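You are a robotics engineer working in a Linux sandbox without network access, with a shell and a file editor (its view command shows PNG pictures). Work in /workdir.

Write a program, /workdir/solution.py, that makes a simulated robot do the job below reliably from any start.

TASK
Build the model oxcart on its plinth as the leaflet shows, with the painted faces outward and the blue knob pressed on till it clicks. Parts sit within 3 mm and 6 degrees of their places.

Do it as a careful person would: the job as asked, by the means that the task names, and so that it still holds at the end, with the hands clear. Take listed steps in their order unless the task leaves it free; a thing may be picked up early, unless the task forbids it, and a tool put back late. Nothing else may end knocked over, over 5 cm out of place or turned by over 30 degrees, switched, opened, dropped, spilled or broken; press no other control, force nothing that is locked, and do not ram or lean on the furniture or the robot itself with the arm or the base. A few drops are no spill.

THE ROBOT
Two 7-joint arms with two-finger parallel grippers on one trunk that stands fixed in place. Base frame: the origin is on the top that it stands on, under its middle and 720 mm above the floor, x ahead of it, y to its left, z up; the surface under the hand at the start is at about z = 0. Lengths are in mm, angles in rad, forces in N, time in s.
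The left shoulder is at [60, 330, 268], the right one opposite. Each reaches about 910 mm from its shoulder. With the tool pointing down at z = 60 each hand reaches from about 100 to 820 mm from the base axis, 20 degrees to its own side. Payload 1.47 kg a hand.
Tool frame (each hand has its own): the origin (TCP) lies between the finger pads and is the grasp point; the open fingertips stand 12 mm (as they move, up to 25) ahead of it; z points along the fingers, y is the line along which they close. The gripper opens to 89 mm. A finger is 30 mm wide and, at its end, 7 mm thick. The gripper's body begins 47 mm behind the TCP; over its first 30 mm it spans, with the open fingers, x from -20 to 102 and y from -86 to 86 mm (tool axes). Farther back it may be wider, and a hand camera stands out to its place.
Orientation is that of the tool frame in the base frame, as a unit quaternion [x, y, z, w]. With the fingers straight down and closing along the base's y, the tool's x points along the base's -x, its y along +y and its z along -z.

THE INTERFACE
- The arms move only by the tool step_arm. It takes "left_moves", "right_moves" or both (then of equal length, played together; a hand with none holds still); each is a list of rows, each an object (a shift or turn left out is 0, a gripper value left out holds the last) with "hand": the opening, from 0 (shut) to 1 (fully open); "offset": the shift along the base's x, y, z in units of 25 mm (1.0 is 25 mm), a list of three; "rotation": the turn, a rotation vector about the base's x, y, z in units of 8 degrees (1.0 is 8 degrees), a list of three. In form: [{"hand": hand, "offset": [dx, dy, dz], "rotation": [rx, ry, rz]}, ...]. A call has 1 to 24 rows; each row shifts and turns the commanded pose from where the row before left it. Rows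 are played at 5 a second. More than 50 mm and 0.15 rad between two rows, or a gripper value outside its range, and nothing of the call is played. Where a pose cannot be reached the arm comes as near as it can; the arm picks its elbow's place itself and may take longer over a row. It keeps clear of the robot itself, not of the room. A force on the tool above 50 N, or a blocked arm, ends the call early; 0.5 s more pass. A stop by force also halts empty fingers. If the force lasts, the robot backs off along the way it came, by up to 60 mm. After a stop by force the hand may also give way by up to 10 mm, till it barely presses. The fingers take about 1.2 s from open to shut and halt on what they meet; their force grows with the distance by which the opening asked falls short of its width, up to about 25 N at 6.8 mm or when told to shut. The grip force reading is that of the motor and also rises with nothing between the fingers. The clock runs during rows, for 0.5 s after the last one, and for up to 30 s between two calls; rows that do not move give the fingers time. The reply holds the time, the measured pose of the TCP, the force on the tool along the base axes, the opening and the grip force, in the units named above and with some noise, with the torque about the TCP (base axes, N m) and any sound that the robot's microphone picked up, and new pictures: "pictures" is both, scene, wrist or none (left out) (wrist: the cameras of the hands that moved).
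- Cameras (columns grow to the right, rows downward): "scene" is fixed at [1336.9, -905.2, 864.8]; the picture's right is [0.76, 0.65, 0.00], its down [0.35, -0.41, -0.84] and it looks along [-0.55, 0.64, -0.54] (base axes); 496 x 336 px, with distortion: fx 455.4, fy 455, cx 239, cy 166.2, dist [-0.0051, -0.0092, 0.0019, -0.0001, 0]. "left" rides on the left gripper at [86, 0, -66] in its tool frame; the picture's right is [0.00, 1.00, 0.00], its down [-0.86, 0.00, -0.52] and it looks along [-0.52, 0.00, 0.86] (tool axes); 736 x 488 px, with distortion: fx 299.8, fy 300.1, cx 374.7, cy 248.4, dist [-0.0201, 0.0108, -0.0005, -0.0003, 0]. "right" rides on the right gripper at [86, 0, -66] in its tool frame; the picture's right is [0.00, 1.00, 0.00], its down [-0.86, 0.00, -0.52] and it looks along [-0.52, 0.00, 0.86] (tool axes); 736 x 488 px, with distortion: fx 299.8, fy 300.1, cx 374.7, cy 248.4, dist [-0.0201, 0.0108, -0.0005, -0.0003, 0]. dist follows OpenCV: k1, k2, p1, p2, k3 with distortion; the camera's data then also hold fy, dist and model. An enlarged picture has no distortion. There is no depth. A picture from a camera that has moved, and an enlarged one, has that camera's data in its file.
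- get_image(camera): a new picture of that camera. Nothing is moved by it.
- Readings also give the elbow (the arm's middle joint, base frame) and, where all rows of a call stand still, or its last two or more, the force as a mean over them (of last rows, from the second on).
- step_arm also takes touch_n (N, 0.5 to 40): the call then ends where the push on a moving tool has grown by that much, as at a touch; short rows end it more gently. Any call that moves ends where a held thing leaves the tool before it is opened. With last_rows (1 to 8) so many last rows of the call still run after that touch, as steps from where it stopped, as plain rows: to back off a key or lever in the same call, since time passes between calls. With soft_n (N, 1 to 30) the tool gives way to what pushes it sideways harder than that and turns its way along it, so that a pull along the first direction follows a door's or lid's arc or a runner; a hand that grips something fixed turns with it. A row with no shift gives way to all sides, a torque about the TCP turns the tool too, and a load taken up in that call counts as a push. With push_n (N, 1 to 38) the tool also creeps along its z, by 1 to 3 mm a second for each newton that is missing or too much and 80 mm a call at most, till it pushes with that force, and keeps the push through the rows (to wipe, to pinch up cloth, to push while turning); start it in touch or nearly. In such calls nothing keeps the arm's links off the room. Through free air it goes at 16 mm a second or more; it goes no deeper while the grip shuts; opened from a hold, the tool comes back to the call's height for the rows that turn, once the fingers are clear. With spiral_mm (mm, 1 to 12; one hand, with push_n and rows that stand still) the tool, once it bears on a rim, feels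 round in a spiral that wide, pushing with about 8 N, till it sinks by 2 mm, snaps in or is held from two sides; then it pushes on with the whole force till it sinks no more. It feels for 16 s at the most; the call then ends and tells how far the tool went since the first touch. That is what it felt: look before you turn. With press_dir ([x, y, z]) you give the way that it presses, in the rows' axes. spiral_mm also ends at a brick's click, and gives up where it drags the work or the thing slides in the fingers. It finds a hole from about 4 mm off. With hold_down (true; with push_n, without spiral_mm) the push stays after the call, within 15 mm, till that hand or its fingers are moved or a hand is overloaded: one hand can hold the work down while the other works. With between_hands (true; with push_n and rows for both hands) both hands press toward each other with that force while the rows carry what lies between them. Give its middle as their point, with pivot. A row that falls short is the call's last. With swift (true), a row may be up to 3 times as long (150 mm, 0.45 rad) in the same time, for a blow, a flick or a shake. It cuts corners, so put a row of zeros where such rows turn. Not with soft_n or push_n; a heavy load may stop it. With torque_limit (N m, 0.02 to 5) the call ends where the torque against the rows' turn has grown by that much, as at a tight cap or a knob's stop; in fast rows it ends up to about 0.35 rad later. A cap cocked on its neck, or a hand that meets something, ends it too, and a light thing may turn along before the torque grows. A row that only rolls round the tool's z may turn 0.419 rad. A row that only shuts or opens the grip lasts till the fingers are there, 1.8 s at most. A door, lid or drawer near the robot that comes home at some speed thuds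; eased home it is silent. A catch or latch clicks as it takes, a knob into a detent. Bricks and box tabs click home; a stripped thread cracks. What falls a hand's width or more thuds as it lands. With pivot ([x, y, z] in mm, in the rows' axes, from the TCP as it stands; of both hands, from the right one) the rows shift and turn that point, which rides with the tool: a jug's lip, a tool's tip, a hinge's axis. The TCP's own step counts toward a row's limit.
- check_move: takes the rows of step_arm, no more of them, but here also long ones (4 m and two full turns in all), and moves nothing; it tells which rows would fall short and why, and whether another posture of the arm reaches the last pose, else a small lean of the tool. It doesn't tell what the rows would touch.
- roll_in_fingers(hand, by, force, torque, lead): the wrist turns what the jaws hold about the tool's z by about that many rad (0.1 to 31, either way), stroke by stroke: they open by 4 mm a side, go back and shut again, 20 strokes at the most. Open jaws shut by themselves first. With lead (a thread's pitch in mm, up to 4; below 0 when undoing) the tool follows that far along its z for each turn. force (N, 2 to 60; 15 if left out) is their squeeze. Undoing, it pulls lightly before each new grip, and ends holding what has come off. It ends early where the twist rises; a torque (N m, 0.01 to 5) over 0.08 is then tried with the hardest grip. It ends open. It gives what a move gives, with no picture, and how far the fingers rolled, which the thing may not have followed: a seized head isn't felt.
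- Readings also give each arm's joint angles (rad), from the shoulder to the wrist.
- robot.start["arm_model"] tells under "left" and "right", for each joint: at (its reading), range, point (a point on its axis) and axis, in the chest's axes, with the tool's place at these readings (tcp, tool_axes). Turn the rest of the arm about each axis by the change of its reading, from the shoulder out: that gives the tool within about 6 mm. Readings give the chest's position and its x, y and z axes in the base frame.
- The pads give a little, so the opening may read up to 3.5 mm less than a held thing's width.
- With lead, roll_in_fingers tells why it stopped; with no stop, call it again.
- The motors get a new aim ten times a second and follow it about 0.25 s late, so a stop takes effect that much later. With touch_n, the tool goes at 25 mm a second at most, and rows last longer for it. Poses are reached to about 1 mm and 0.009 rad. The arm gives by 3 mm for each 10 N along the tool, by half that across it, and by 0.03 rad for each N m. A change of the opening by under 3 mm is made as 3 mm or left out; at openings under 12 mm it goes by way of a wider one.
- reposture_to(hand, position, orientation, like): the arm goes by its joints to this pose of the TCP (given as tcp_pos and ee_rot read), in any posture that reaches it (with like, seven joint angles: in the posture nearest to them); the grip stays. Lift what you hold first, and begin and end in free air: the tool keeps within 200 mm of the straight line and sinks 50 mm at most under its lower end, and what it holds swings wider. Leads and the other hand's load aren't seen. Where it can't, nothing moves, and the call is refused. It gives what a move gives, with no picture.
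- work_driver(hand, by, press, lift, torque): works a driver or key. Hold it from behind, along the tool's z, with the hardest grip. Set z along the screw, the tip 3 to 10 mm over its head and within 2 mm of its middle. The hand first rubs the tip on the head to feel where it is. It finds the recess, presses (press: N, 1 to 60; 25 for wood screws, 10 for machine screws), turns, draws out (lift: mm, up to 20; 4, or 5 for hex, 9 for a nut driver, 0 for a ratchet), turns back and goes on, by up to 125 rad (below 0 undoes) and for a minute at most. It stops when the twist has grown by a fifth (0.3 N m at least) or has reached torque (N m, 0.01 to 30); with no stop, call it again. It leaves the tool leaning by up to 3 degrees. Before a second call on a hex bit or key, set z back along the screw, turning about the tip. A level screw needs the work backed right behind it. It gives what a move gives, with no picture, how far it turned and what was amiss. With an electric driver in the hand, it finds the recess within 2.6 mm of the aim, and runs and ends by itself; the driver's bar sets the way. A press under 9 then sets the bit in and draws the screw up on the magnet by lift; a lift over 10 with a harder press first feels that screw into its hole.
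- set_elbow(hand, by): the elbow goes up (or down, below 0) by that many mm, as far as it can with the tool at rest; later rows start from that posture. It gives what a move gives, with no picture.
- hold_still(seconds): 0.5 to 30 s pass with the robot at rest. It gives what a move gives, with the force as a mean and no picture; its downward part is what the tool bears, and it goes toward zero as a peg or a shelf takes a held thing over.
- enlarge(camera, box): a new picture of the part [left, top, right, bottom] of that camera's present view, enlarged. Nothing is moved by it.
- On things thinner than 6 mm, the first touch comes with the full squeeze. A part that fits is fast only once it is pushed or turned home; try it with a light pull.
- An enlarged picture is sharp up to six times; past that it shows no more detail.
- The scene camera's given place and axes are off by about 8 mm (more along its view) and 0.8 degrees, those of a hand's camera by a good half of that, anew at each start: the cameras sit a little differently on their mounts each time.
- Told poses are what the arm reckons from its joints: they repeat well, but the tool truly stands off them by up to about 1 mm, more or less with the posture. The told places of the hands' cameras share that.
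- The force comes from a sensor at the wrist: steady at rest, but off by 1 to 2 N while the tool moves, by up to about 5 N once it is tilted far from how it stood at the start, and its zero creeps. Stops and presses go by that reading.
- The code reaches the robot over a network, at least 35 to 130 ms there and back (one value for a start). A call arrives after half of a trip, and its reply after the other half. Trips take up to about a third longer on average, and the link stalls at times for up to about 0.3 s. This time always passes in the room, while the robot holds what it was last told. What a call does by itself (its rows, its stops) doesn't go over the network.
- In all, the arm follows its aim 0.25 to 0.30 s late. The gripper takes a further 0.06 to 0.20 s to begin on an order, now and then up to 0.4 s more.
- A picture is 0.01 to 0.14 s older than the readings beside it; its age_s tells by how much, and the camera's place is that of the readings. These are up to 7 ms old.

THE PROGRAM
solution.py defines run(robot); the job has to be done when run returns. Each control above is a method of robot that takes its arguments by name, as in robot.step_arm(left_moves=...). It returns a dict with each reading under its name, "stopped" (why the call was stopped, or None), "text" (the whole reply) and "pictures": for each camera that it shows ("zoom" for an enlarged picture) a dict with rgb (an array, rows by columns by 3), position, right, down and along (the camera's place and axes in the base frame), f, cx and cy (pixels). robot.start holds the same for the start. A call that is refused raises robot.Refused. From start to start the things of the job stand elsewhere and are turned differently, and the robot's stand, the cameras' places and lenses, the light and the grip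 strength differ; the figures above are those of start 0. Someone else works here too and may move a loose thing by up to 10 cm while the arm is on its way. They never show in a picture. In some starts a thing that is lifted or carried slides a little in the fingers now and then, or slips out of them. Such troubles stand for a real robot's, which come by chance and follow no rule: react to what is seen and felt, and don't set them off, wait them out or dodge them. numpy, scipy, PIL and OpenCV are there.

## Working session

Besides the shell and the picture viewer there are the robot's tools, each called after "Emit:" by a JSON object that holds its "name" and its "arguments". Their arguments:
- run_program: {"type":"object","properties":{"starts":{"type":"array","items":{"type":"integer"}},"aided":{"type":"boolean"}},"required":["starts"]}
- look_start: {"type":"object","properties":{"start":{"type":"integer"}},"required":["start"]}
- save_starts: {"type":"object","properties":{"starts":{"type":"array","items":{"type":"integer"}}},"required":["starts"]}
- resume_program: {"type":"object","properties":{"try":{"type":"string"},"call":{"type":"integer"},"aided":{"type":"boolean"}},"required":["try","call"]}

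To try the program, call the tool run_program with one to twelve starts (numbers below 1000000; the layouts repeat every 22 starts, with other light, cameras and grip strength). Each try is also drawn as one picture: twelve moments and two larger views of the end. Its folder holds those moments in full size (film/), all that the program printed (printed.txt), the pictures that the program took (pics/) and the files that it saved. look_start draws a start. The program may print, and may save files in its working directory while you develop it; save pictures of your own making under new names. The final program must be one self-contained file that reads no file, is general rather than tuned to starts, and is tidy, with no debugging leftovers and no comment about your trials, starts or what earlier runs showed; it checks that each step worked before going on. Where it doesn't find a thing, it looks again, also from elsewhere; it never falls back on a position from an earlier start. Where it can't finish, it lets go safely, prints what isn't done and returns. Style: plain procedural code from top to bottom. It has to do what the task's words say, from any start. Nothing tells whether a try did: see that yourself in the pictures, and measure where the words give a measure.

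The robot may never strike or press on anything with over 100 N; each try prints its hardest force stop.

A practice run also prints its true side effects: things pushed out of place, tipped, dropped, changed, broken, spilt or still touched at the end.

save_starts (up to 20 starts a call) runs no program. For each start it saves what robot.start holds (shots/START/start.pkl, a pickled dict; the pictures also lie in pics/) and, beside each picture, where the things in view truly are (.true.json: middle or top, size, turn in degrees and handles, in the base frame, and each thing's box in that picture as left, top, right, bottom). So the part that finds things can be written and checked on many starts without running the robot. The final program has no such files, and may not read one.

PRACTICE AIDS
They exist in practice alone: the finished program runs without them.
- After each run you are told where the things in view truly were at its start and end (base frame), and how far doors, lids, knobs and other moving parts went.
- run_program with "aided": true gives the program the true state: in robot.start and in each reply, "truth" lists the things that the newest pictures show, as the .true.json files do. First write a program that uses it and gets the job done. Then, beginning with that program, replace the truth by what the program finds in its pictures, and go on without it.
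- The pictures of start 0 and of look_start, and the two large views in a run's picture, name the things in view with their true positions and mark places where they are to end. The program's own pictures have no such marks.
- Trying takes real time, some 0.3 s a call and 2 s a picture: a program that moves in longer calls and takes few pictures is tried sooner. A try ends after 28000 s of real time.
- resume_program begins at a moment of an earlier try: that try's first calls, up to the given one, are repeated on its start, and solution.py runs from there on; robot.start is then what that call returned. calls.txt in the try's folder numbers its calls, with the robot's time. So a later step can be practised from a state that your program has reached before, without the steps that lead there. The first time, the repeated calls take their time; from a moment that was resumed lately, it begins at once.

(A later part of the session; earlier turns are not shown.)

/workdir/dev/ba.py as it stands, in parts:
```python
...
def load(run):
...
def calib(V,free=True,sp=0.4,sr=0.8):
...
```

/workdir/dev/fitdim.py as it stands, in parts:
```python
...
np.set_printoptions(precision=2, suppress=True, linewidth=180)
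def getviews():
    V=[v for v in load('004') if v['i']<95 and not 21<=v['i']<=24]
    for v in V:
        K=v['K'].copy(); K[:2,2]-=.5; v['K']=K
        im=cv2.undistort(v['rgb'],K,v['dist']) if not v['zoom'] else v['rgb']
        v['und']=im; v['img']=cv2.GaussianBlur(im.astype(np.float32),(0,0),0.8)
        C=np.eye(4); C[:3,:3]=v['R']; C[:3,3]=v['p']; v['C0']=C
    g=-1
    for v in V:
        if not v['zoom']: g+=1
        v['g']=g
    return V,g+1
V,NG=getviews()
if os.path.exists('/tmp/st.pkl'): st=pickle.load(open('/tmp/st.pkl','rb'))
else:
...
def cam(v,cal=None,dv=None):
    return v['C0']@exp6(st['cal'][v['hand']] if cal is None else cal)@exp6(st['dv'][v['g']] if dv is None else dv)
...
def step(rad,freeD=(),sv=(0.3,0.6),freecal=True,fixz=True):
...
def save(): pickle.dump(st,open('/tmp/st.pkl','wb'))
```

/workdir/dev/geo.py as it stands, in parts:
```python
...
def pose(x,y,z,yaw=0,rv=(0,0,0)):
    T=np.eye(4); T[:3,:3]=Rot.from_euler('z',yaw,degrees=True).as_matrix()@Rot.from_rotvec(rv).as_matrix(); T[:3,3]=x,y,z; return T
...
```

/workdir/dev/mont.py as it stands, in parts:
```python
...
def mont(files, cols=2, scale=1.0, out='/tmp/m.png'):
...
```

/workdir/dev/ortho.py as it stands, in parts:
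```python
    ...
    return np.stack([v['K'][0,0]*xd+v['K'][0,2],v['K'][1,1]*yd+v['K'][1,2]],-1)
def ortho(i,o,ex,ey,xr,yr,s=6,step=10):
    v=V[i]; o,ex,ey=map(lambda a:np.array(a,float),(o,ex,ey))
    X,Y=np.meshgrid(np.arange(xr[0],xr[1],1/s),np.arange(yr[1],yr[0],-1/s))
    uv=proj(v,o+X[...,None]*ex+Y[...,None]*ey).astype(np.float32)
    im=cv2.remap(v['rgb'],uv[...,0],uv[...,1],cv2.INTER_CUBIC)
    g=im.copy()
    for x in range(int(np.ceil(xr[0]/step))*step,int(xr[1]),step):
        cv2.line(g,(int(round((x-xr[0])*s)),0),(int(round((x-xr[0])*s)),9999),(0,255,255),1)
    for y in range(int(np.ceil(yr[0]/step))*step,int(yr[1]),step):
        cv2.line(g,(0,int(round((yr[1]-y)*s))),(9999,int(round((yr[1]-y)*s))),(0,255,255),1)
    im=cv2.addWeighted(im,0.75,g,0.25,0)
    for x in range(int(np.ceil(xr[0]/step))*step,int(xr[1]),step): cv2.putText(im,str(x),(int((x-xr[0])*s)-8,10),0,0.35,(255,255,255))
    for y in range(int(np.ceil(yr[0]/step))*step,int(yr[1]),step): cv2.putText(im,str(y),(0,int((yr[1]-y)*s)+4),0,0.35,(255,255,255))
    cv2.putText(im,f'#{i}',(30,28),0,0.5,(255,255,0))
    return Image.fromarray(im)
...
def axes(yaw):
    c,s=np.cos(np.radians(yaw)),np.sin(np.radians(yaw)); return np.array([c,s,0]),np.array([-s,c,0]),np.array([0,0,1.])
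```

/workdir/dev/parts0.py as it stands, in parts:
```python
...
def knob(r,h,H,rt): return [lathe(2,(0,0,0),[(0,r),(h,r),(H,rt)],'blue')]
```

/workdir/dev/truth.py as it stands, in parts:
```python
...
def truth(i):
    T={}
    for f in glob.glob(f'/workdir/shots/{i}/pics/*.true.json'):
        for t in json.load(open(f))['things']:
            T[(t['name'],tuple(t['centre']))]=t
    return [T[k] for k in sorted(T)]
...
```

View /tmp/m1.png

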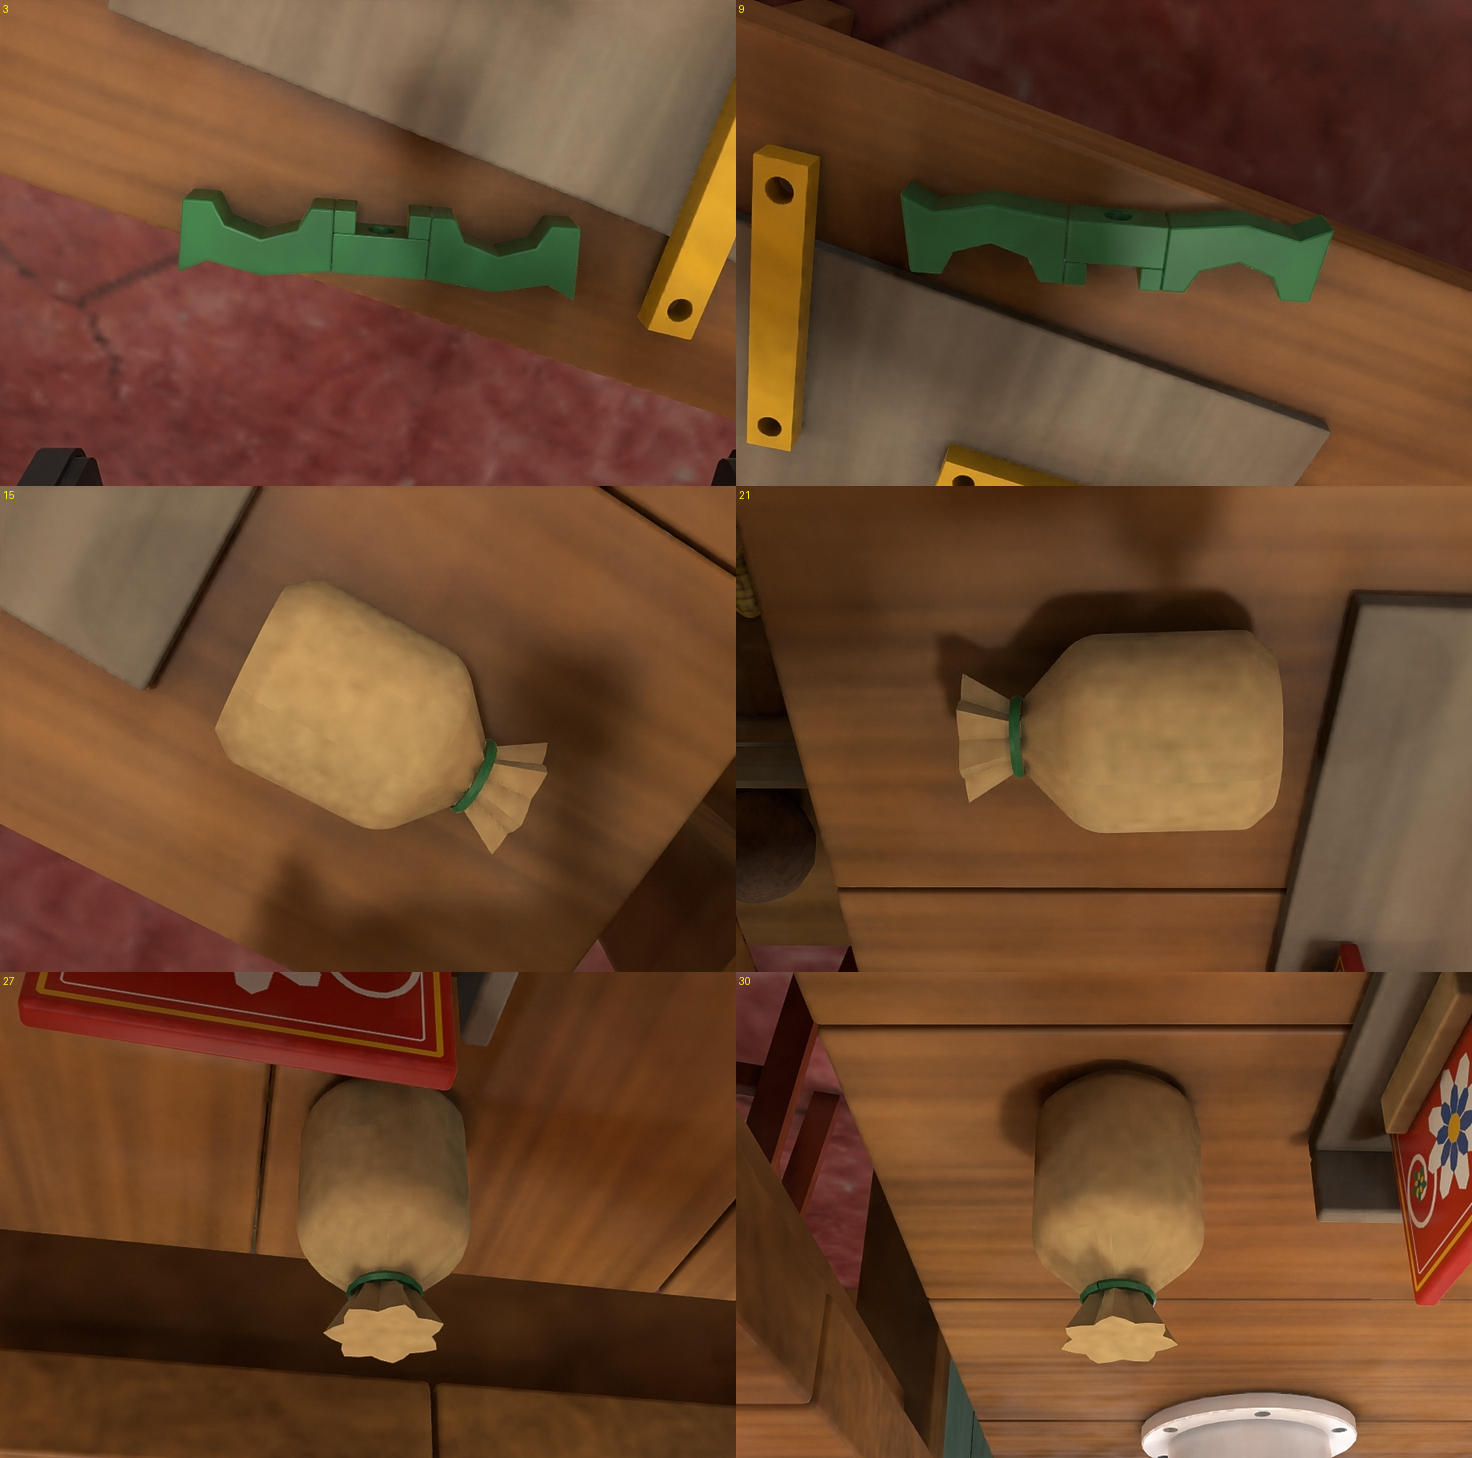

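View /tmp/m2.png

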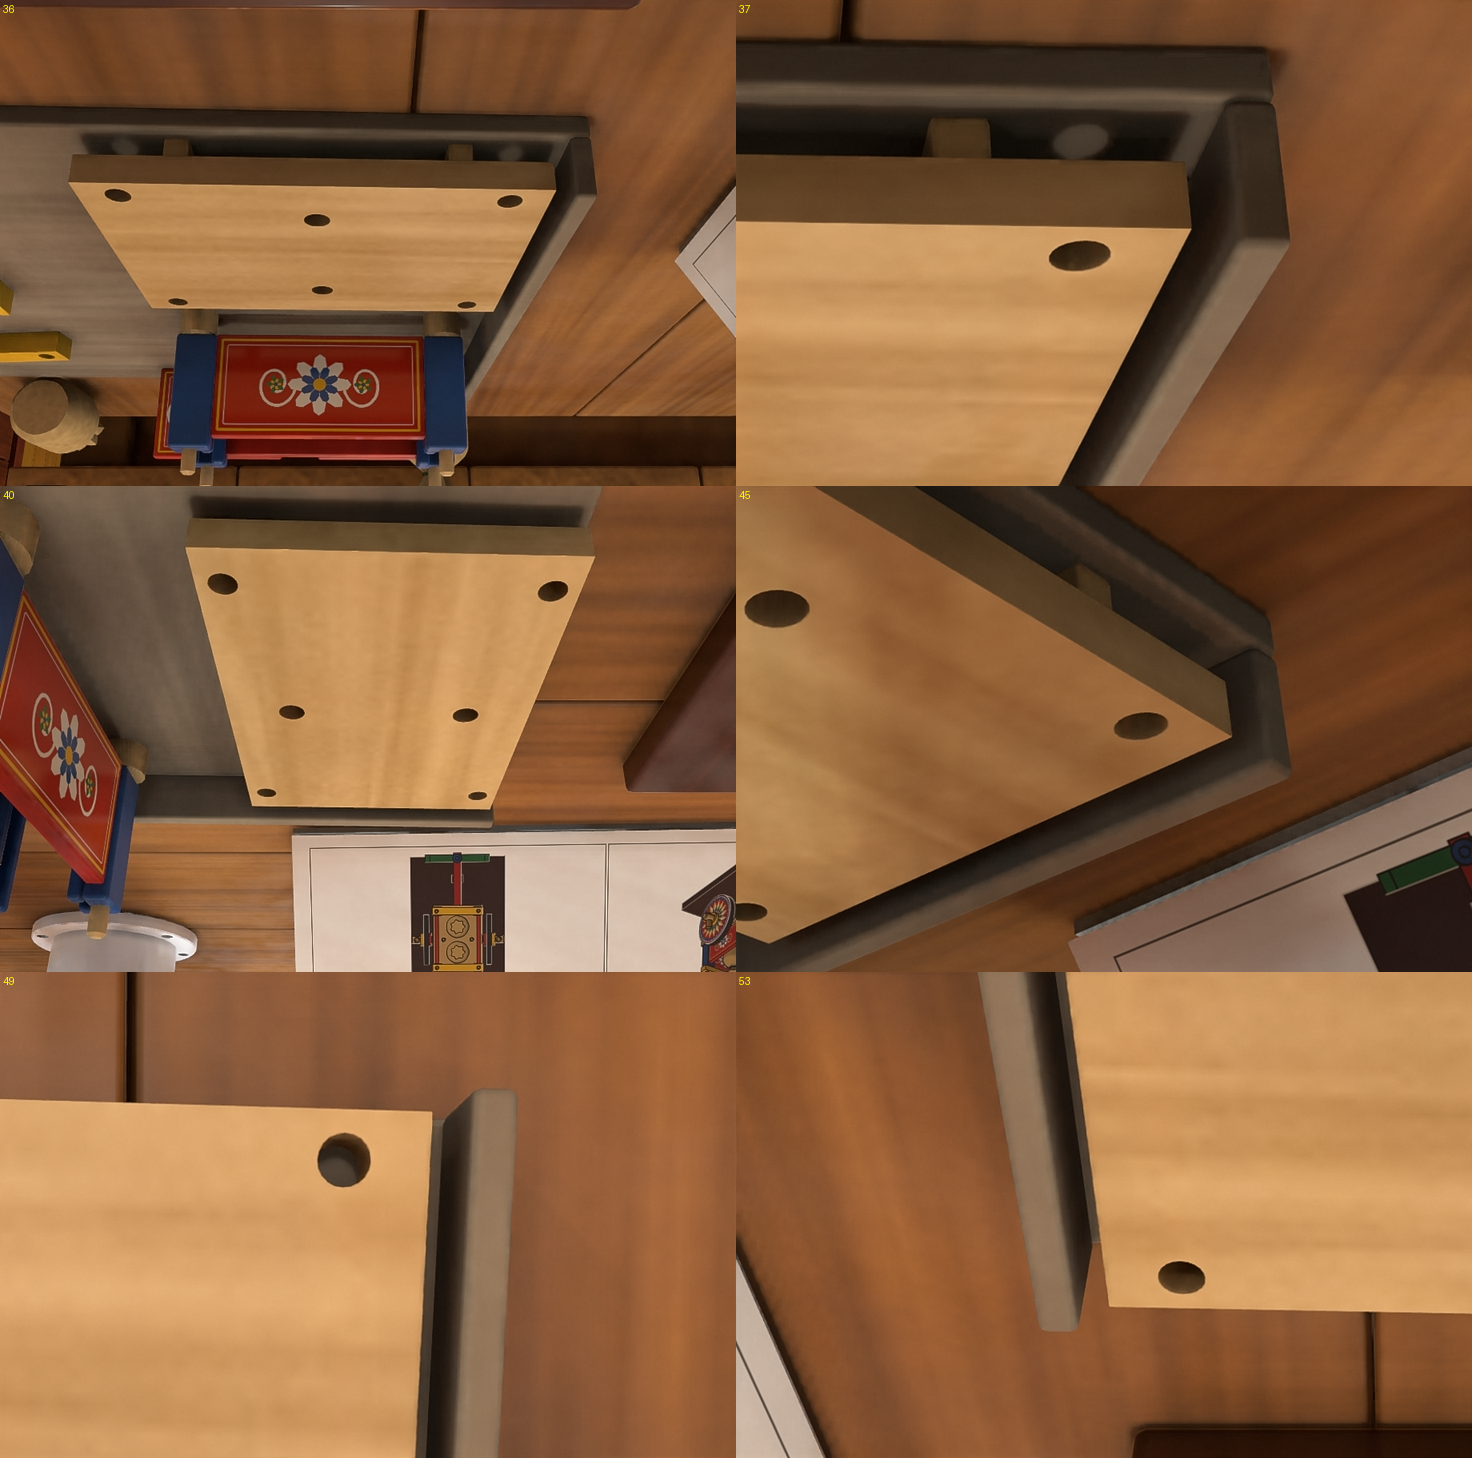

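```bash
cd /workdir/dev
python3 - <<'EOF'
import re
s=open('fitdim.py').read()
s=s.replace("V=[v for v in load('004') if v['i']<95 and not 21<=v['i']<=24]","V=[v for v in load('004') if v['i']<95 and not 21<=v['i']<=24] if RUN=='004' else [v for v in load(RUN) if v['i']>0]")
s=s.replace("def getviews():","RUN=os.environ.get('RUN','004'); ST=f'/workdir/dev/st{RUN}.pkl'\ndef getviews():").replace("'/tmp/st.pkl'","ST")
s+='''
def ortho(i,o,ex,ey,xr,yr,s=6,step=10):
    import ortho as O
    v=[w for w in V if w['i']==i][0]; C=cam(v); O.V[i]=dict(v,rgb=v['und'],dist=np.zeros(5),pc=C[:3,3],Rc=C[:3,:3]); return O.ortho(i,o,ex,ey,xr,yr,s,step)
def bp(i,uv,z):
    v=[w for w in V if w['i']==i][0]; C=cam(v); d=C[:3,:3]@np.linalg.solve(v['K'],[uv[0],uv[1],1]); return C[:3,3]+d*(z-C[2,3])/d[2]
'''
open('fitdim.py','w').write(s)
EOF
cp /tmp/st.pkl st004.pkl
python3 - <<'EOF'
from ba import *
V=load('005')
W=[v for v in V if v['hand']=='left' and not v['zoom']][::2]
x=calib(W,free=False)
import os; os.environ['RUN']='005'
import fitdim as F
from geo import *
st=F.st; st['D']=pickle.load(open('st004.pkl','rb'))['D']; st['cal']['left']=x[:6]
st['objs']=[['plinth',pose(470,-89,0,0)],['floor',pose(422,124,16,-2)],['side',pose(429,229.5,20.7,178)],['side',pose(430,278.5,20.7,-2)],['gate',pose(397,328,8,-2)],['gate',pose(497,325,8,-2)],['bar',pose(626,266,8,96)],['bar',pose(579,144,8,-2)]]
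for r in (4,3,2,1.5,1,1,.7): F.step(r)
F.save()
for n,T in st['objs']: print(n,T[:3,3],Rot.from_matrix(T[:3,:3]).as_euler('ZYX',degrees=True))
from ortho import axes
from mont import mont
ex,ey,ez=axes(15)
ims=[F.ortho(9,[685,167,16],ey,ex,(-73,73),(-20,20),10,5),F.ortho(3,[685,167,16],ey,ex,(-73,73),(-20,20),10,5)]
ex,ey,ez=axes(2)
ims+=[F.ortho(21,[626,399,23],ey,ex,(-73,73),(-28,28),10,5)]
mont(ims,1,1)
EOF
```

```text
pairs [(1, 0, 56), (2, 0, 28), (2, 1, 141), (3, 2, 13), (4, 1, 40), (4, 2, 14), (4, 3, 21), (5, 0, 43), (5, 1, 193), (5, 2, 117), (5, 4, 31), (6, 0, 12), (6, 1, 81), (6, 2, 202), (6, 5, 127), (7, 2, 9), (7, 3, 9), (7, 4, 18), (8, 1, 22), (8, 3, 18), (8, 4, 151), (8, 5, 26), (9, 0, 19), (10, 3, 9), (10, 7, 15), (10, 8, 43), (10, 9, 26), (11, 3, 10), (11, 4, 18), (11, 8, 31), (11, 9, 17), (12, 3, 11), (12, 10, 18), (13, 2, 10), (13, 3, 27), (13, 4, 12), (13, 7, 12), (13, 8, 14), (13, 9, 11), (13, 10, 121), (13, 11, 11), (13, 12, 23), (14, 2, 12), (14, 3, 16), (14, 4, 11), (14, 8, 16), (14, 10, 42), (14, 12, 61), (14, 13, 55), (15, 0, 63), (15, 1, 29), (15, 2, 35), (15, 3, 16), (15, 5, 21), (15, 6, 11), (15, 8, 10), (15, 9, 34), (15, 10, 18), (15, 11, 21), (15, 12, 73), (15, 13, 36), (15, 14, 37), (16, 0, 16), (16, 3, 10), (16, 4, 58), (16, 8, 49), (16, 10, 18), (16, 11, 53), (16, 12, 28), (16, 13, 17), (16, 14, 23), (16, 15, 60)]
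rigid [-2.884  1.411 -2.414  1.897 -0.96  -1.624] med 0.2026295349429563 2779
4 {'plinth': 0.97, 'side': 0.72, 'gate': 0.83, 'bar': 0.9, 'floor': 0.79} [  1.8  -3.5   1.5   4.   -7.  -12.2] [-2.59  0.75 -2.34  1.28 -2.97 -1.38]
3 {'plinth': 0.54, 'side': 0.46, 'gate': 0.57, 'bar': 0.2, 'floor': 0.13} [  1.8  -3.5   1.5   4.   -7.  -12.2] [-2.62  0.56 -2.31  1.18 -3.14 -1.14]
2 {'plinth': 0.37, 'side': 0.35, 'gate': 0.4, 'bar': 0.12, 'floor': 0.11} [  1.8  -3.5   1.5   4.   -7.  -12.2] [-2.69  0.48 -2.26  1.26 -2.96 -1.05]
1.5 {'plinth': 0.27, 'side': 0.3, 'gate': 0.25, 'bar': 0.11, 'floor': 0.11} [  1.8  -3.5   1.5   4.   -7.  -12.2] [-2.76  0.44 -2.23  1.35 -2.73 -1.  ]
1 {'plinth': 0.21, 'side': 0.26, 'gate': 0.21, 'bar': 0.1, 'floor': 0.11} [  1.8  -3.5   1.5   4.   -7.  -12.2] [-2.79  0.42 -2.22  1.36 -2.6  -1.  ]
1 {'plinth': 0.21, 'side': 0.26, 'gate': 0.21, 'bar': 0.09, 'floor': 0.11} [  1.8  -3.5   1.5   4.   -7.  -12.2] [-2.81  0.42 -2.22  1.37 -2.54 -1.01]
0.7 {'plinth': 0.21, 'side': 0.25, 'gate': 0.21, 'bar': 0.09, 'floor': 0.11} [  1.8  -3.5   1.5   4.   -7.  -12.2] [-2.82  0.41 -2.2   1.36 -2.49 -1.01]
plinth [468.33 -89.53   0.  ] [-0.55 -0.    0.  ]
floor [421.63 123.79  16.  ] [-1.91 -0.    0.  ]
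side [428.04 228.94  20.56] [178.15  -0.03   0.21]
side [429.61 278.8   20.69] [-1.84  0.1   0.18]
gate [396.1  328.78   8.  ] [-1.83 -0.03  0.89]
gate [496.3  325.26   8.  ] [-1.76  0.07  0.55]
bar [625.63 265.3    8.  ] [95.62  0.    0.  ]
bar [578.59 143.65   8.  ] [-1.91 -0.    0.  ]
```

View /tmp/m.png

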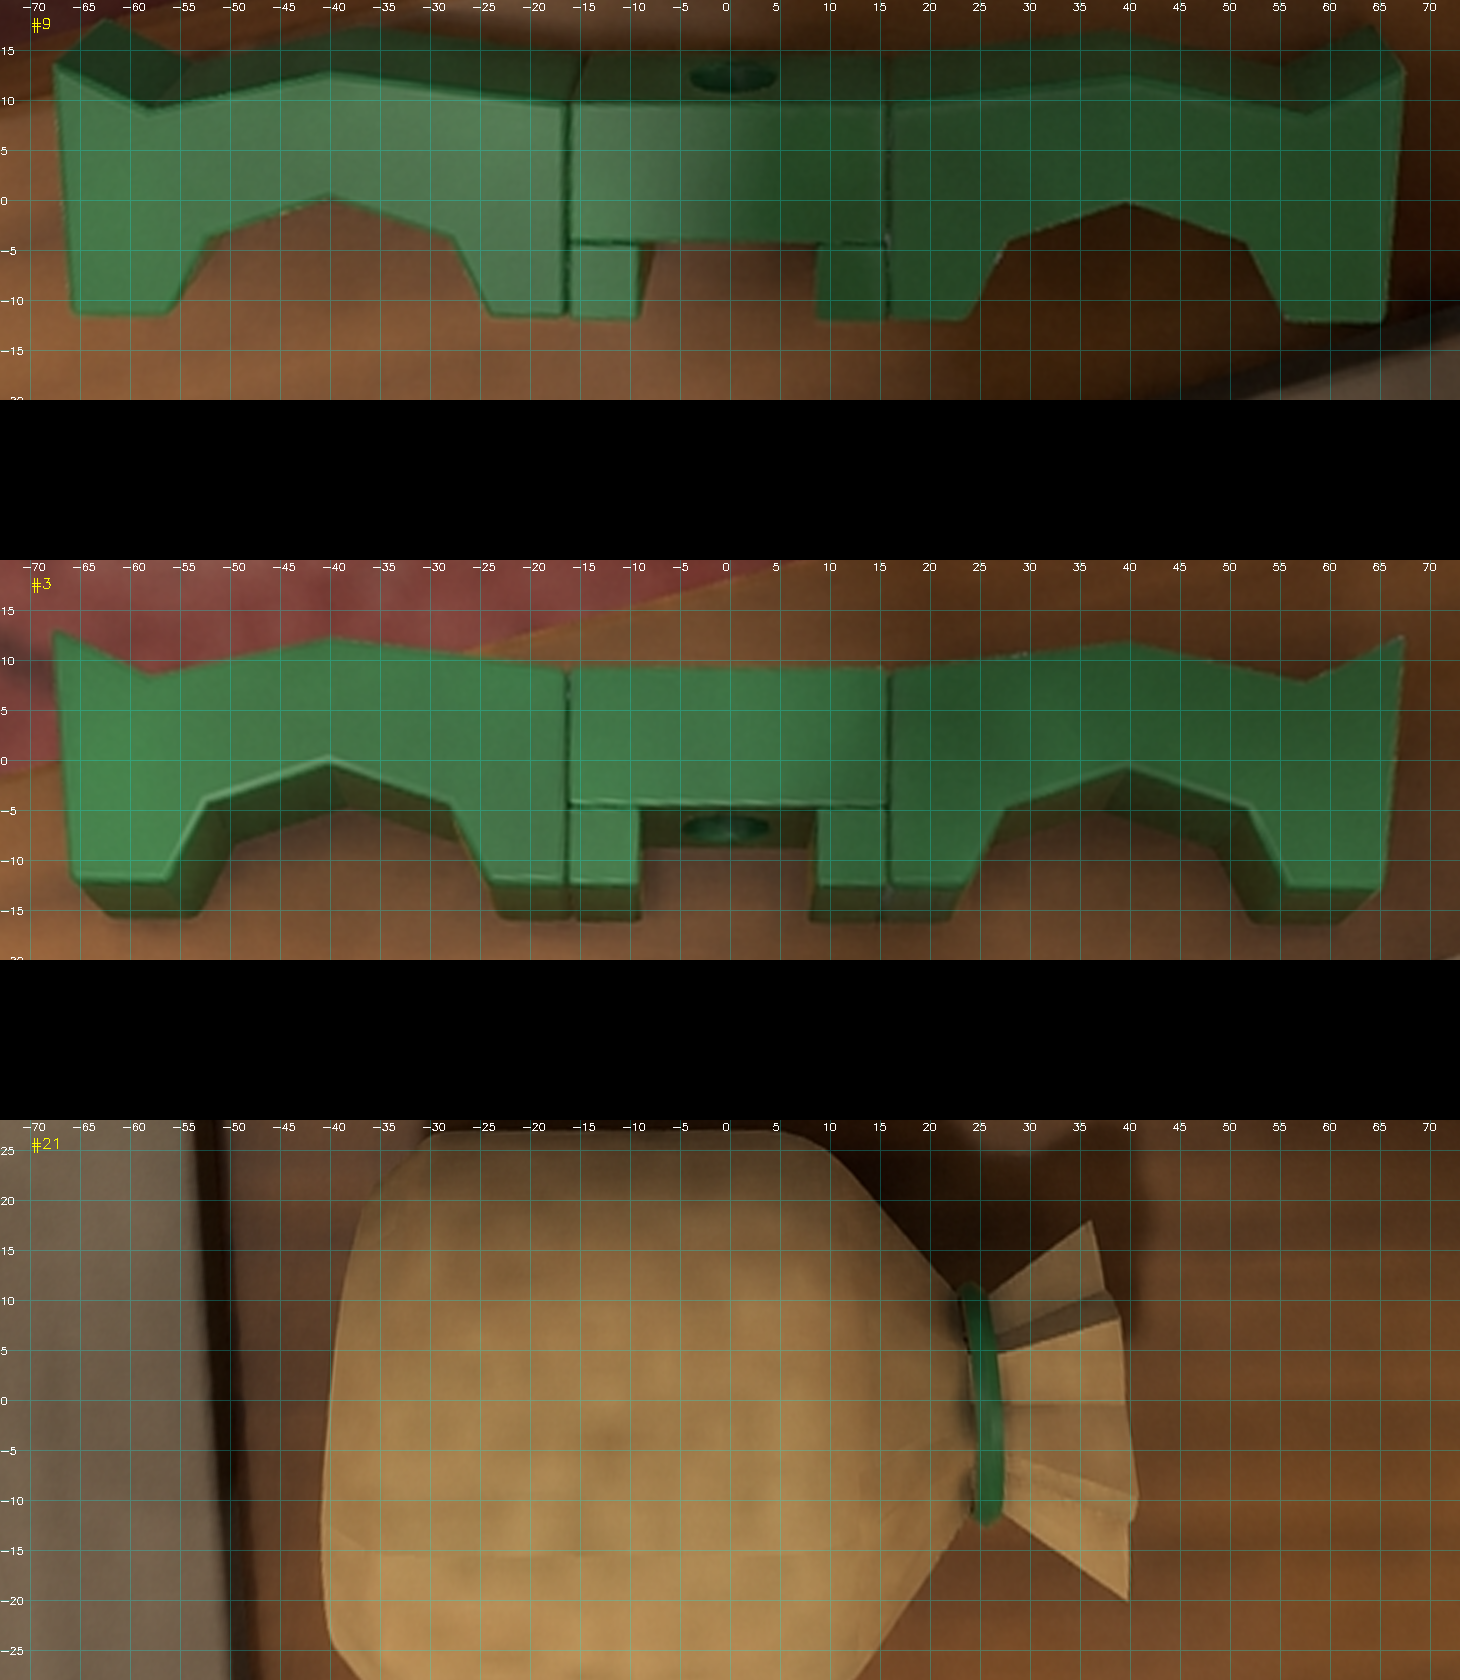

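```bash
cd /workdir; ls; ls dev runs; cat dev/xlib.py
```

```text
dev
pics
runs
shots
solution.py
start0
dev:
ba.py
cal4.py
e1.py
e2.py
e3.py
fitdim.py
geo.py
lm.py
mont.py
ortho.py
parts0.py
st004.pkl
st005.pkl
t1.py
truth.py
xlib.py

runs:
002_start8
003_start0
004_start0
005_start9
import numpy as np, pickle, time
from scipy.spatial.transform import Rotation as Rot
np.set_printoptions(precision=2, suppress=True, linewidth=160)
S = {}
def rz(d): return Rot.from_euler('z', d, degrees=True).as_matrix()
def ry(d): return Rot.from_euler('y', d, degrees=True).as_matrix()
def rx(d): return Rot.from_euler('x', d, degrees=True).as_matrix()
DOWN = np.diag([-1., 1, -1])
def down(yaw=0, pitch=0, roll=0):
    return rz(yaw) @ ry(pitch) @ rx(roll) @ DOWN
def init(robot):
    S['robot'] = robot; S['log'] = []; upd(robot.start)
def upd(r):
    for k, v in r.items():
        if k not in ('pictures',): S[k] = v
    if r.get('pictures'):
        S['log'].append(dict(pics={c: {k: v for k, v in p.items()} for c, p in r['pictures'].items()},
            **{h: pose(h) for h in ('left', 'right')}, widths=(S['left_width'], S['right_width']), truth=r.get('truth')))
    return r
def pose(h):
    return np.array(S[h + '_tcp_pos'], float), Rot.from_quat(S[h + '_ee_rot']).as_matrix()
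def rows_to(h, p, R, step=45, astep=0.14, n=None):
    p0, R0 = pose(h)
    d = np.array(p, float) - p0; w = Rot.from_matrix(R @ R0.T).as_rotvec()
    n = n or max(1, int(np.ceil(max(np.linalg.norm(d) / step, np.linalg.norm(w) / astep))))
    return [dict(offset=list(d / n / 25), rotation=list(np.degrees(w) / n / 8)) for _ in range(n)]
def play(h, rows, **kw):
    for i in range(0, len(rows), 24):
        k = dict(kw)
        if i + 24 < len(rows): k.pop('pictures', None)
        r = upd(S['robot'].step_arm(**{h + '_moves': rows[i:i + 24]}, **k))
        if r['stopped']: print('STOP', r['text']); break
    return r
def move(h, p, R, step=45, settle=1, **kw):
    r = play(h, rows_to(h, p, R, step) + [dict(offset=[0,0,0])] * settle, **kw)
    p1, R1 = pose(h)
    print(h, 'at', p1, 'err', p1 - p, np.degrees(Rot.from_matrix(R1 @ R.T).as_rotvec()), 'q', np.array(S[h + '_joint angles']))
    return r
CAM = np.array([86., 0, -66]); AL = np.array([-0.516, 0, 0.857])
def view(h, target, dist, yaw=0, pitch=0, roll=0, **kw):
    R = down(yaw, pitch, roll)
    ray = np.array([-0.25, 0, 0.968])
    p = np.array(target, float) - R @ (CAM + dist * ray)
    return move(h, p, R, pictures='wrist', **kw)
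def zoom(h, target, k=3):
    pic = [l['pics'][h] for l in S['log'] if h in l['pics']][-1]
    d = np.array(target, float) - pic['position']
    u = pic['cx'] + pic['f'] * d @ pic['right'] / (d @ pic['along']); v = pic['cy'] + pic['f'] * d @ pic['down'] / (d @ pic['along'])
    H, W = pic['rgb'].shape[:2]; w, hh = W / k, H / k
    l = int(np.clip(u - w / 2, 0, W - w)); t = int(np.clip(v - hh / 2, 0, H - hh))
    r = upd(S['robot'].enlarge(camera=h, box=[l, t, int(l + w), int(t + hh)]))
    S['log'][-1]['cam'] = h
    return r
def save():
    pickle.dump(S['log'], open('log.pkl', 'wb'))
def fk(h, q):
    m = S['arm_model'][h]; R = np.eye(3); t = np.zeros(3); ax = []; pts = []
    for a, p, d in zip(np.array(m['axis']), np.array(m['point']), np.array(q) - m['at']):
        a = a / np.linalg.norm(a)
        ax.append(R @ a); pts.append(R @ p + t)
        Q = Rot.from_rotvec(a * d).as_matrix()
        t = t + R @ (p - Q @ p); R = R @ Q
    c = np.array(S['chest position'])
    return R @ m['tcp'] + t + c, R @ np.array(m['tool_axes']).T, np.array(ax), np.array(pts) + c
def ik(h, p, R, q3=0.0):
    m = S['arm_model'][h]; sg = m['axis'][0][2]
    w = np.array(p) - R[:, 2] * 250 - np.array(m['point'][0])
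    q = np.array([sg * np.arctan2(w[1], w[0]), 0.3, q3, 1.4, 0, 1.1, 0])
    F = fk(h, q); q[6] = F[2][6] @ F[1][:, 2] * np.arctan2(R[:, 0] @ F[1][:, 1], R[:, 0] @ F[1][:, 0])
    use = [0, 1, 3, 4, 5, 6]
    for _ in range(80):
        P, Q, ax, pts = fk(h, q)
        e = np.r_[(p - P) / 300, Rot.from_matrix(R @ Q.T).as_rotvec()]
        if np.linalg.norm(e) < 1e-4: break
        J = np.c_[np.cross(ax, P - pts) / 300, ax].T[:, use]
        d = np.linalg.solve(J.T @ J + 1e-3 * np.eye(6), J.T @ e)
        q[use] += d / max(1, np.abs(d).max() / 0.3)
    q[6] = (q[6] + np.pi) % (2 * np.pi) - np.pi
    rg = np.array(m['range'])
    ok = np.linalg.norm(e) < 1e-3 and (q > rg[:, 0] + .05).all() and (q < rg[:, 1] - .05).all()
    return q, ok
def repo(h, p, R, q3=0.0):
    q, ok = ik(h, np.array(p, float), R, q3)
    if not ok: print('no ik', h, p, q); return None
    t0 = S['clock']
    try:
        r = upd(S['robot'].reposture_to(hand=h, position=list(map(float, p)), orientation=list(Rot.from_matrix(R).as_quat()), like=list(q)))
    except S['robot'].Refused as e:
        print('REFUSED', e); return None
    p1, R1 = pose(h)
    print(h, 'repo', p1, 'err', p1 - p, np.degrees(Rot.from_matrix(R1 @ R.T).as_rotvec()), 'dq', np.array(S[h + '_joint angles']) - q, 'q', q, 'dt %.1f' % (S['clock'] - t0), r['stopped'])
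    return r
def snap(h):
    return upd(S['robot'].get_image(camera=h))
def rview(h, target, dist, yaw=0, pitch=0, roll=0):
    R = down(yaw, pitch, roll)
    ray = np.array([-0.40, 0, 0.916])
    p = np.array(target, float) - R @ (CAM + dist * ray)
    if repo(h, p, R) is None: return False
    snap(h); return True
def grip(h, w):
    return upd(S['robot'].step_arm(**{h + '_moves': [dict(hand=float(np.clip(w / 88.8, 0, 1)))]}))
```

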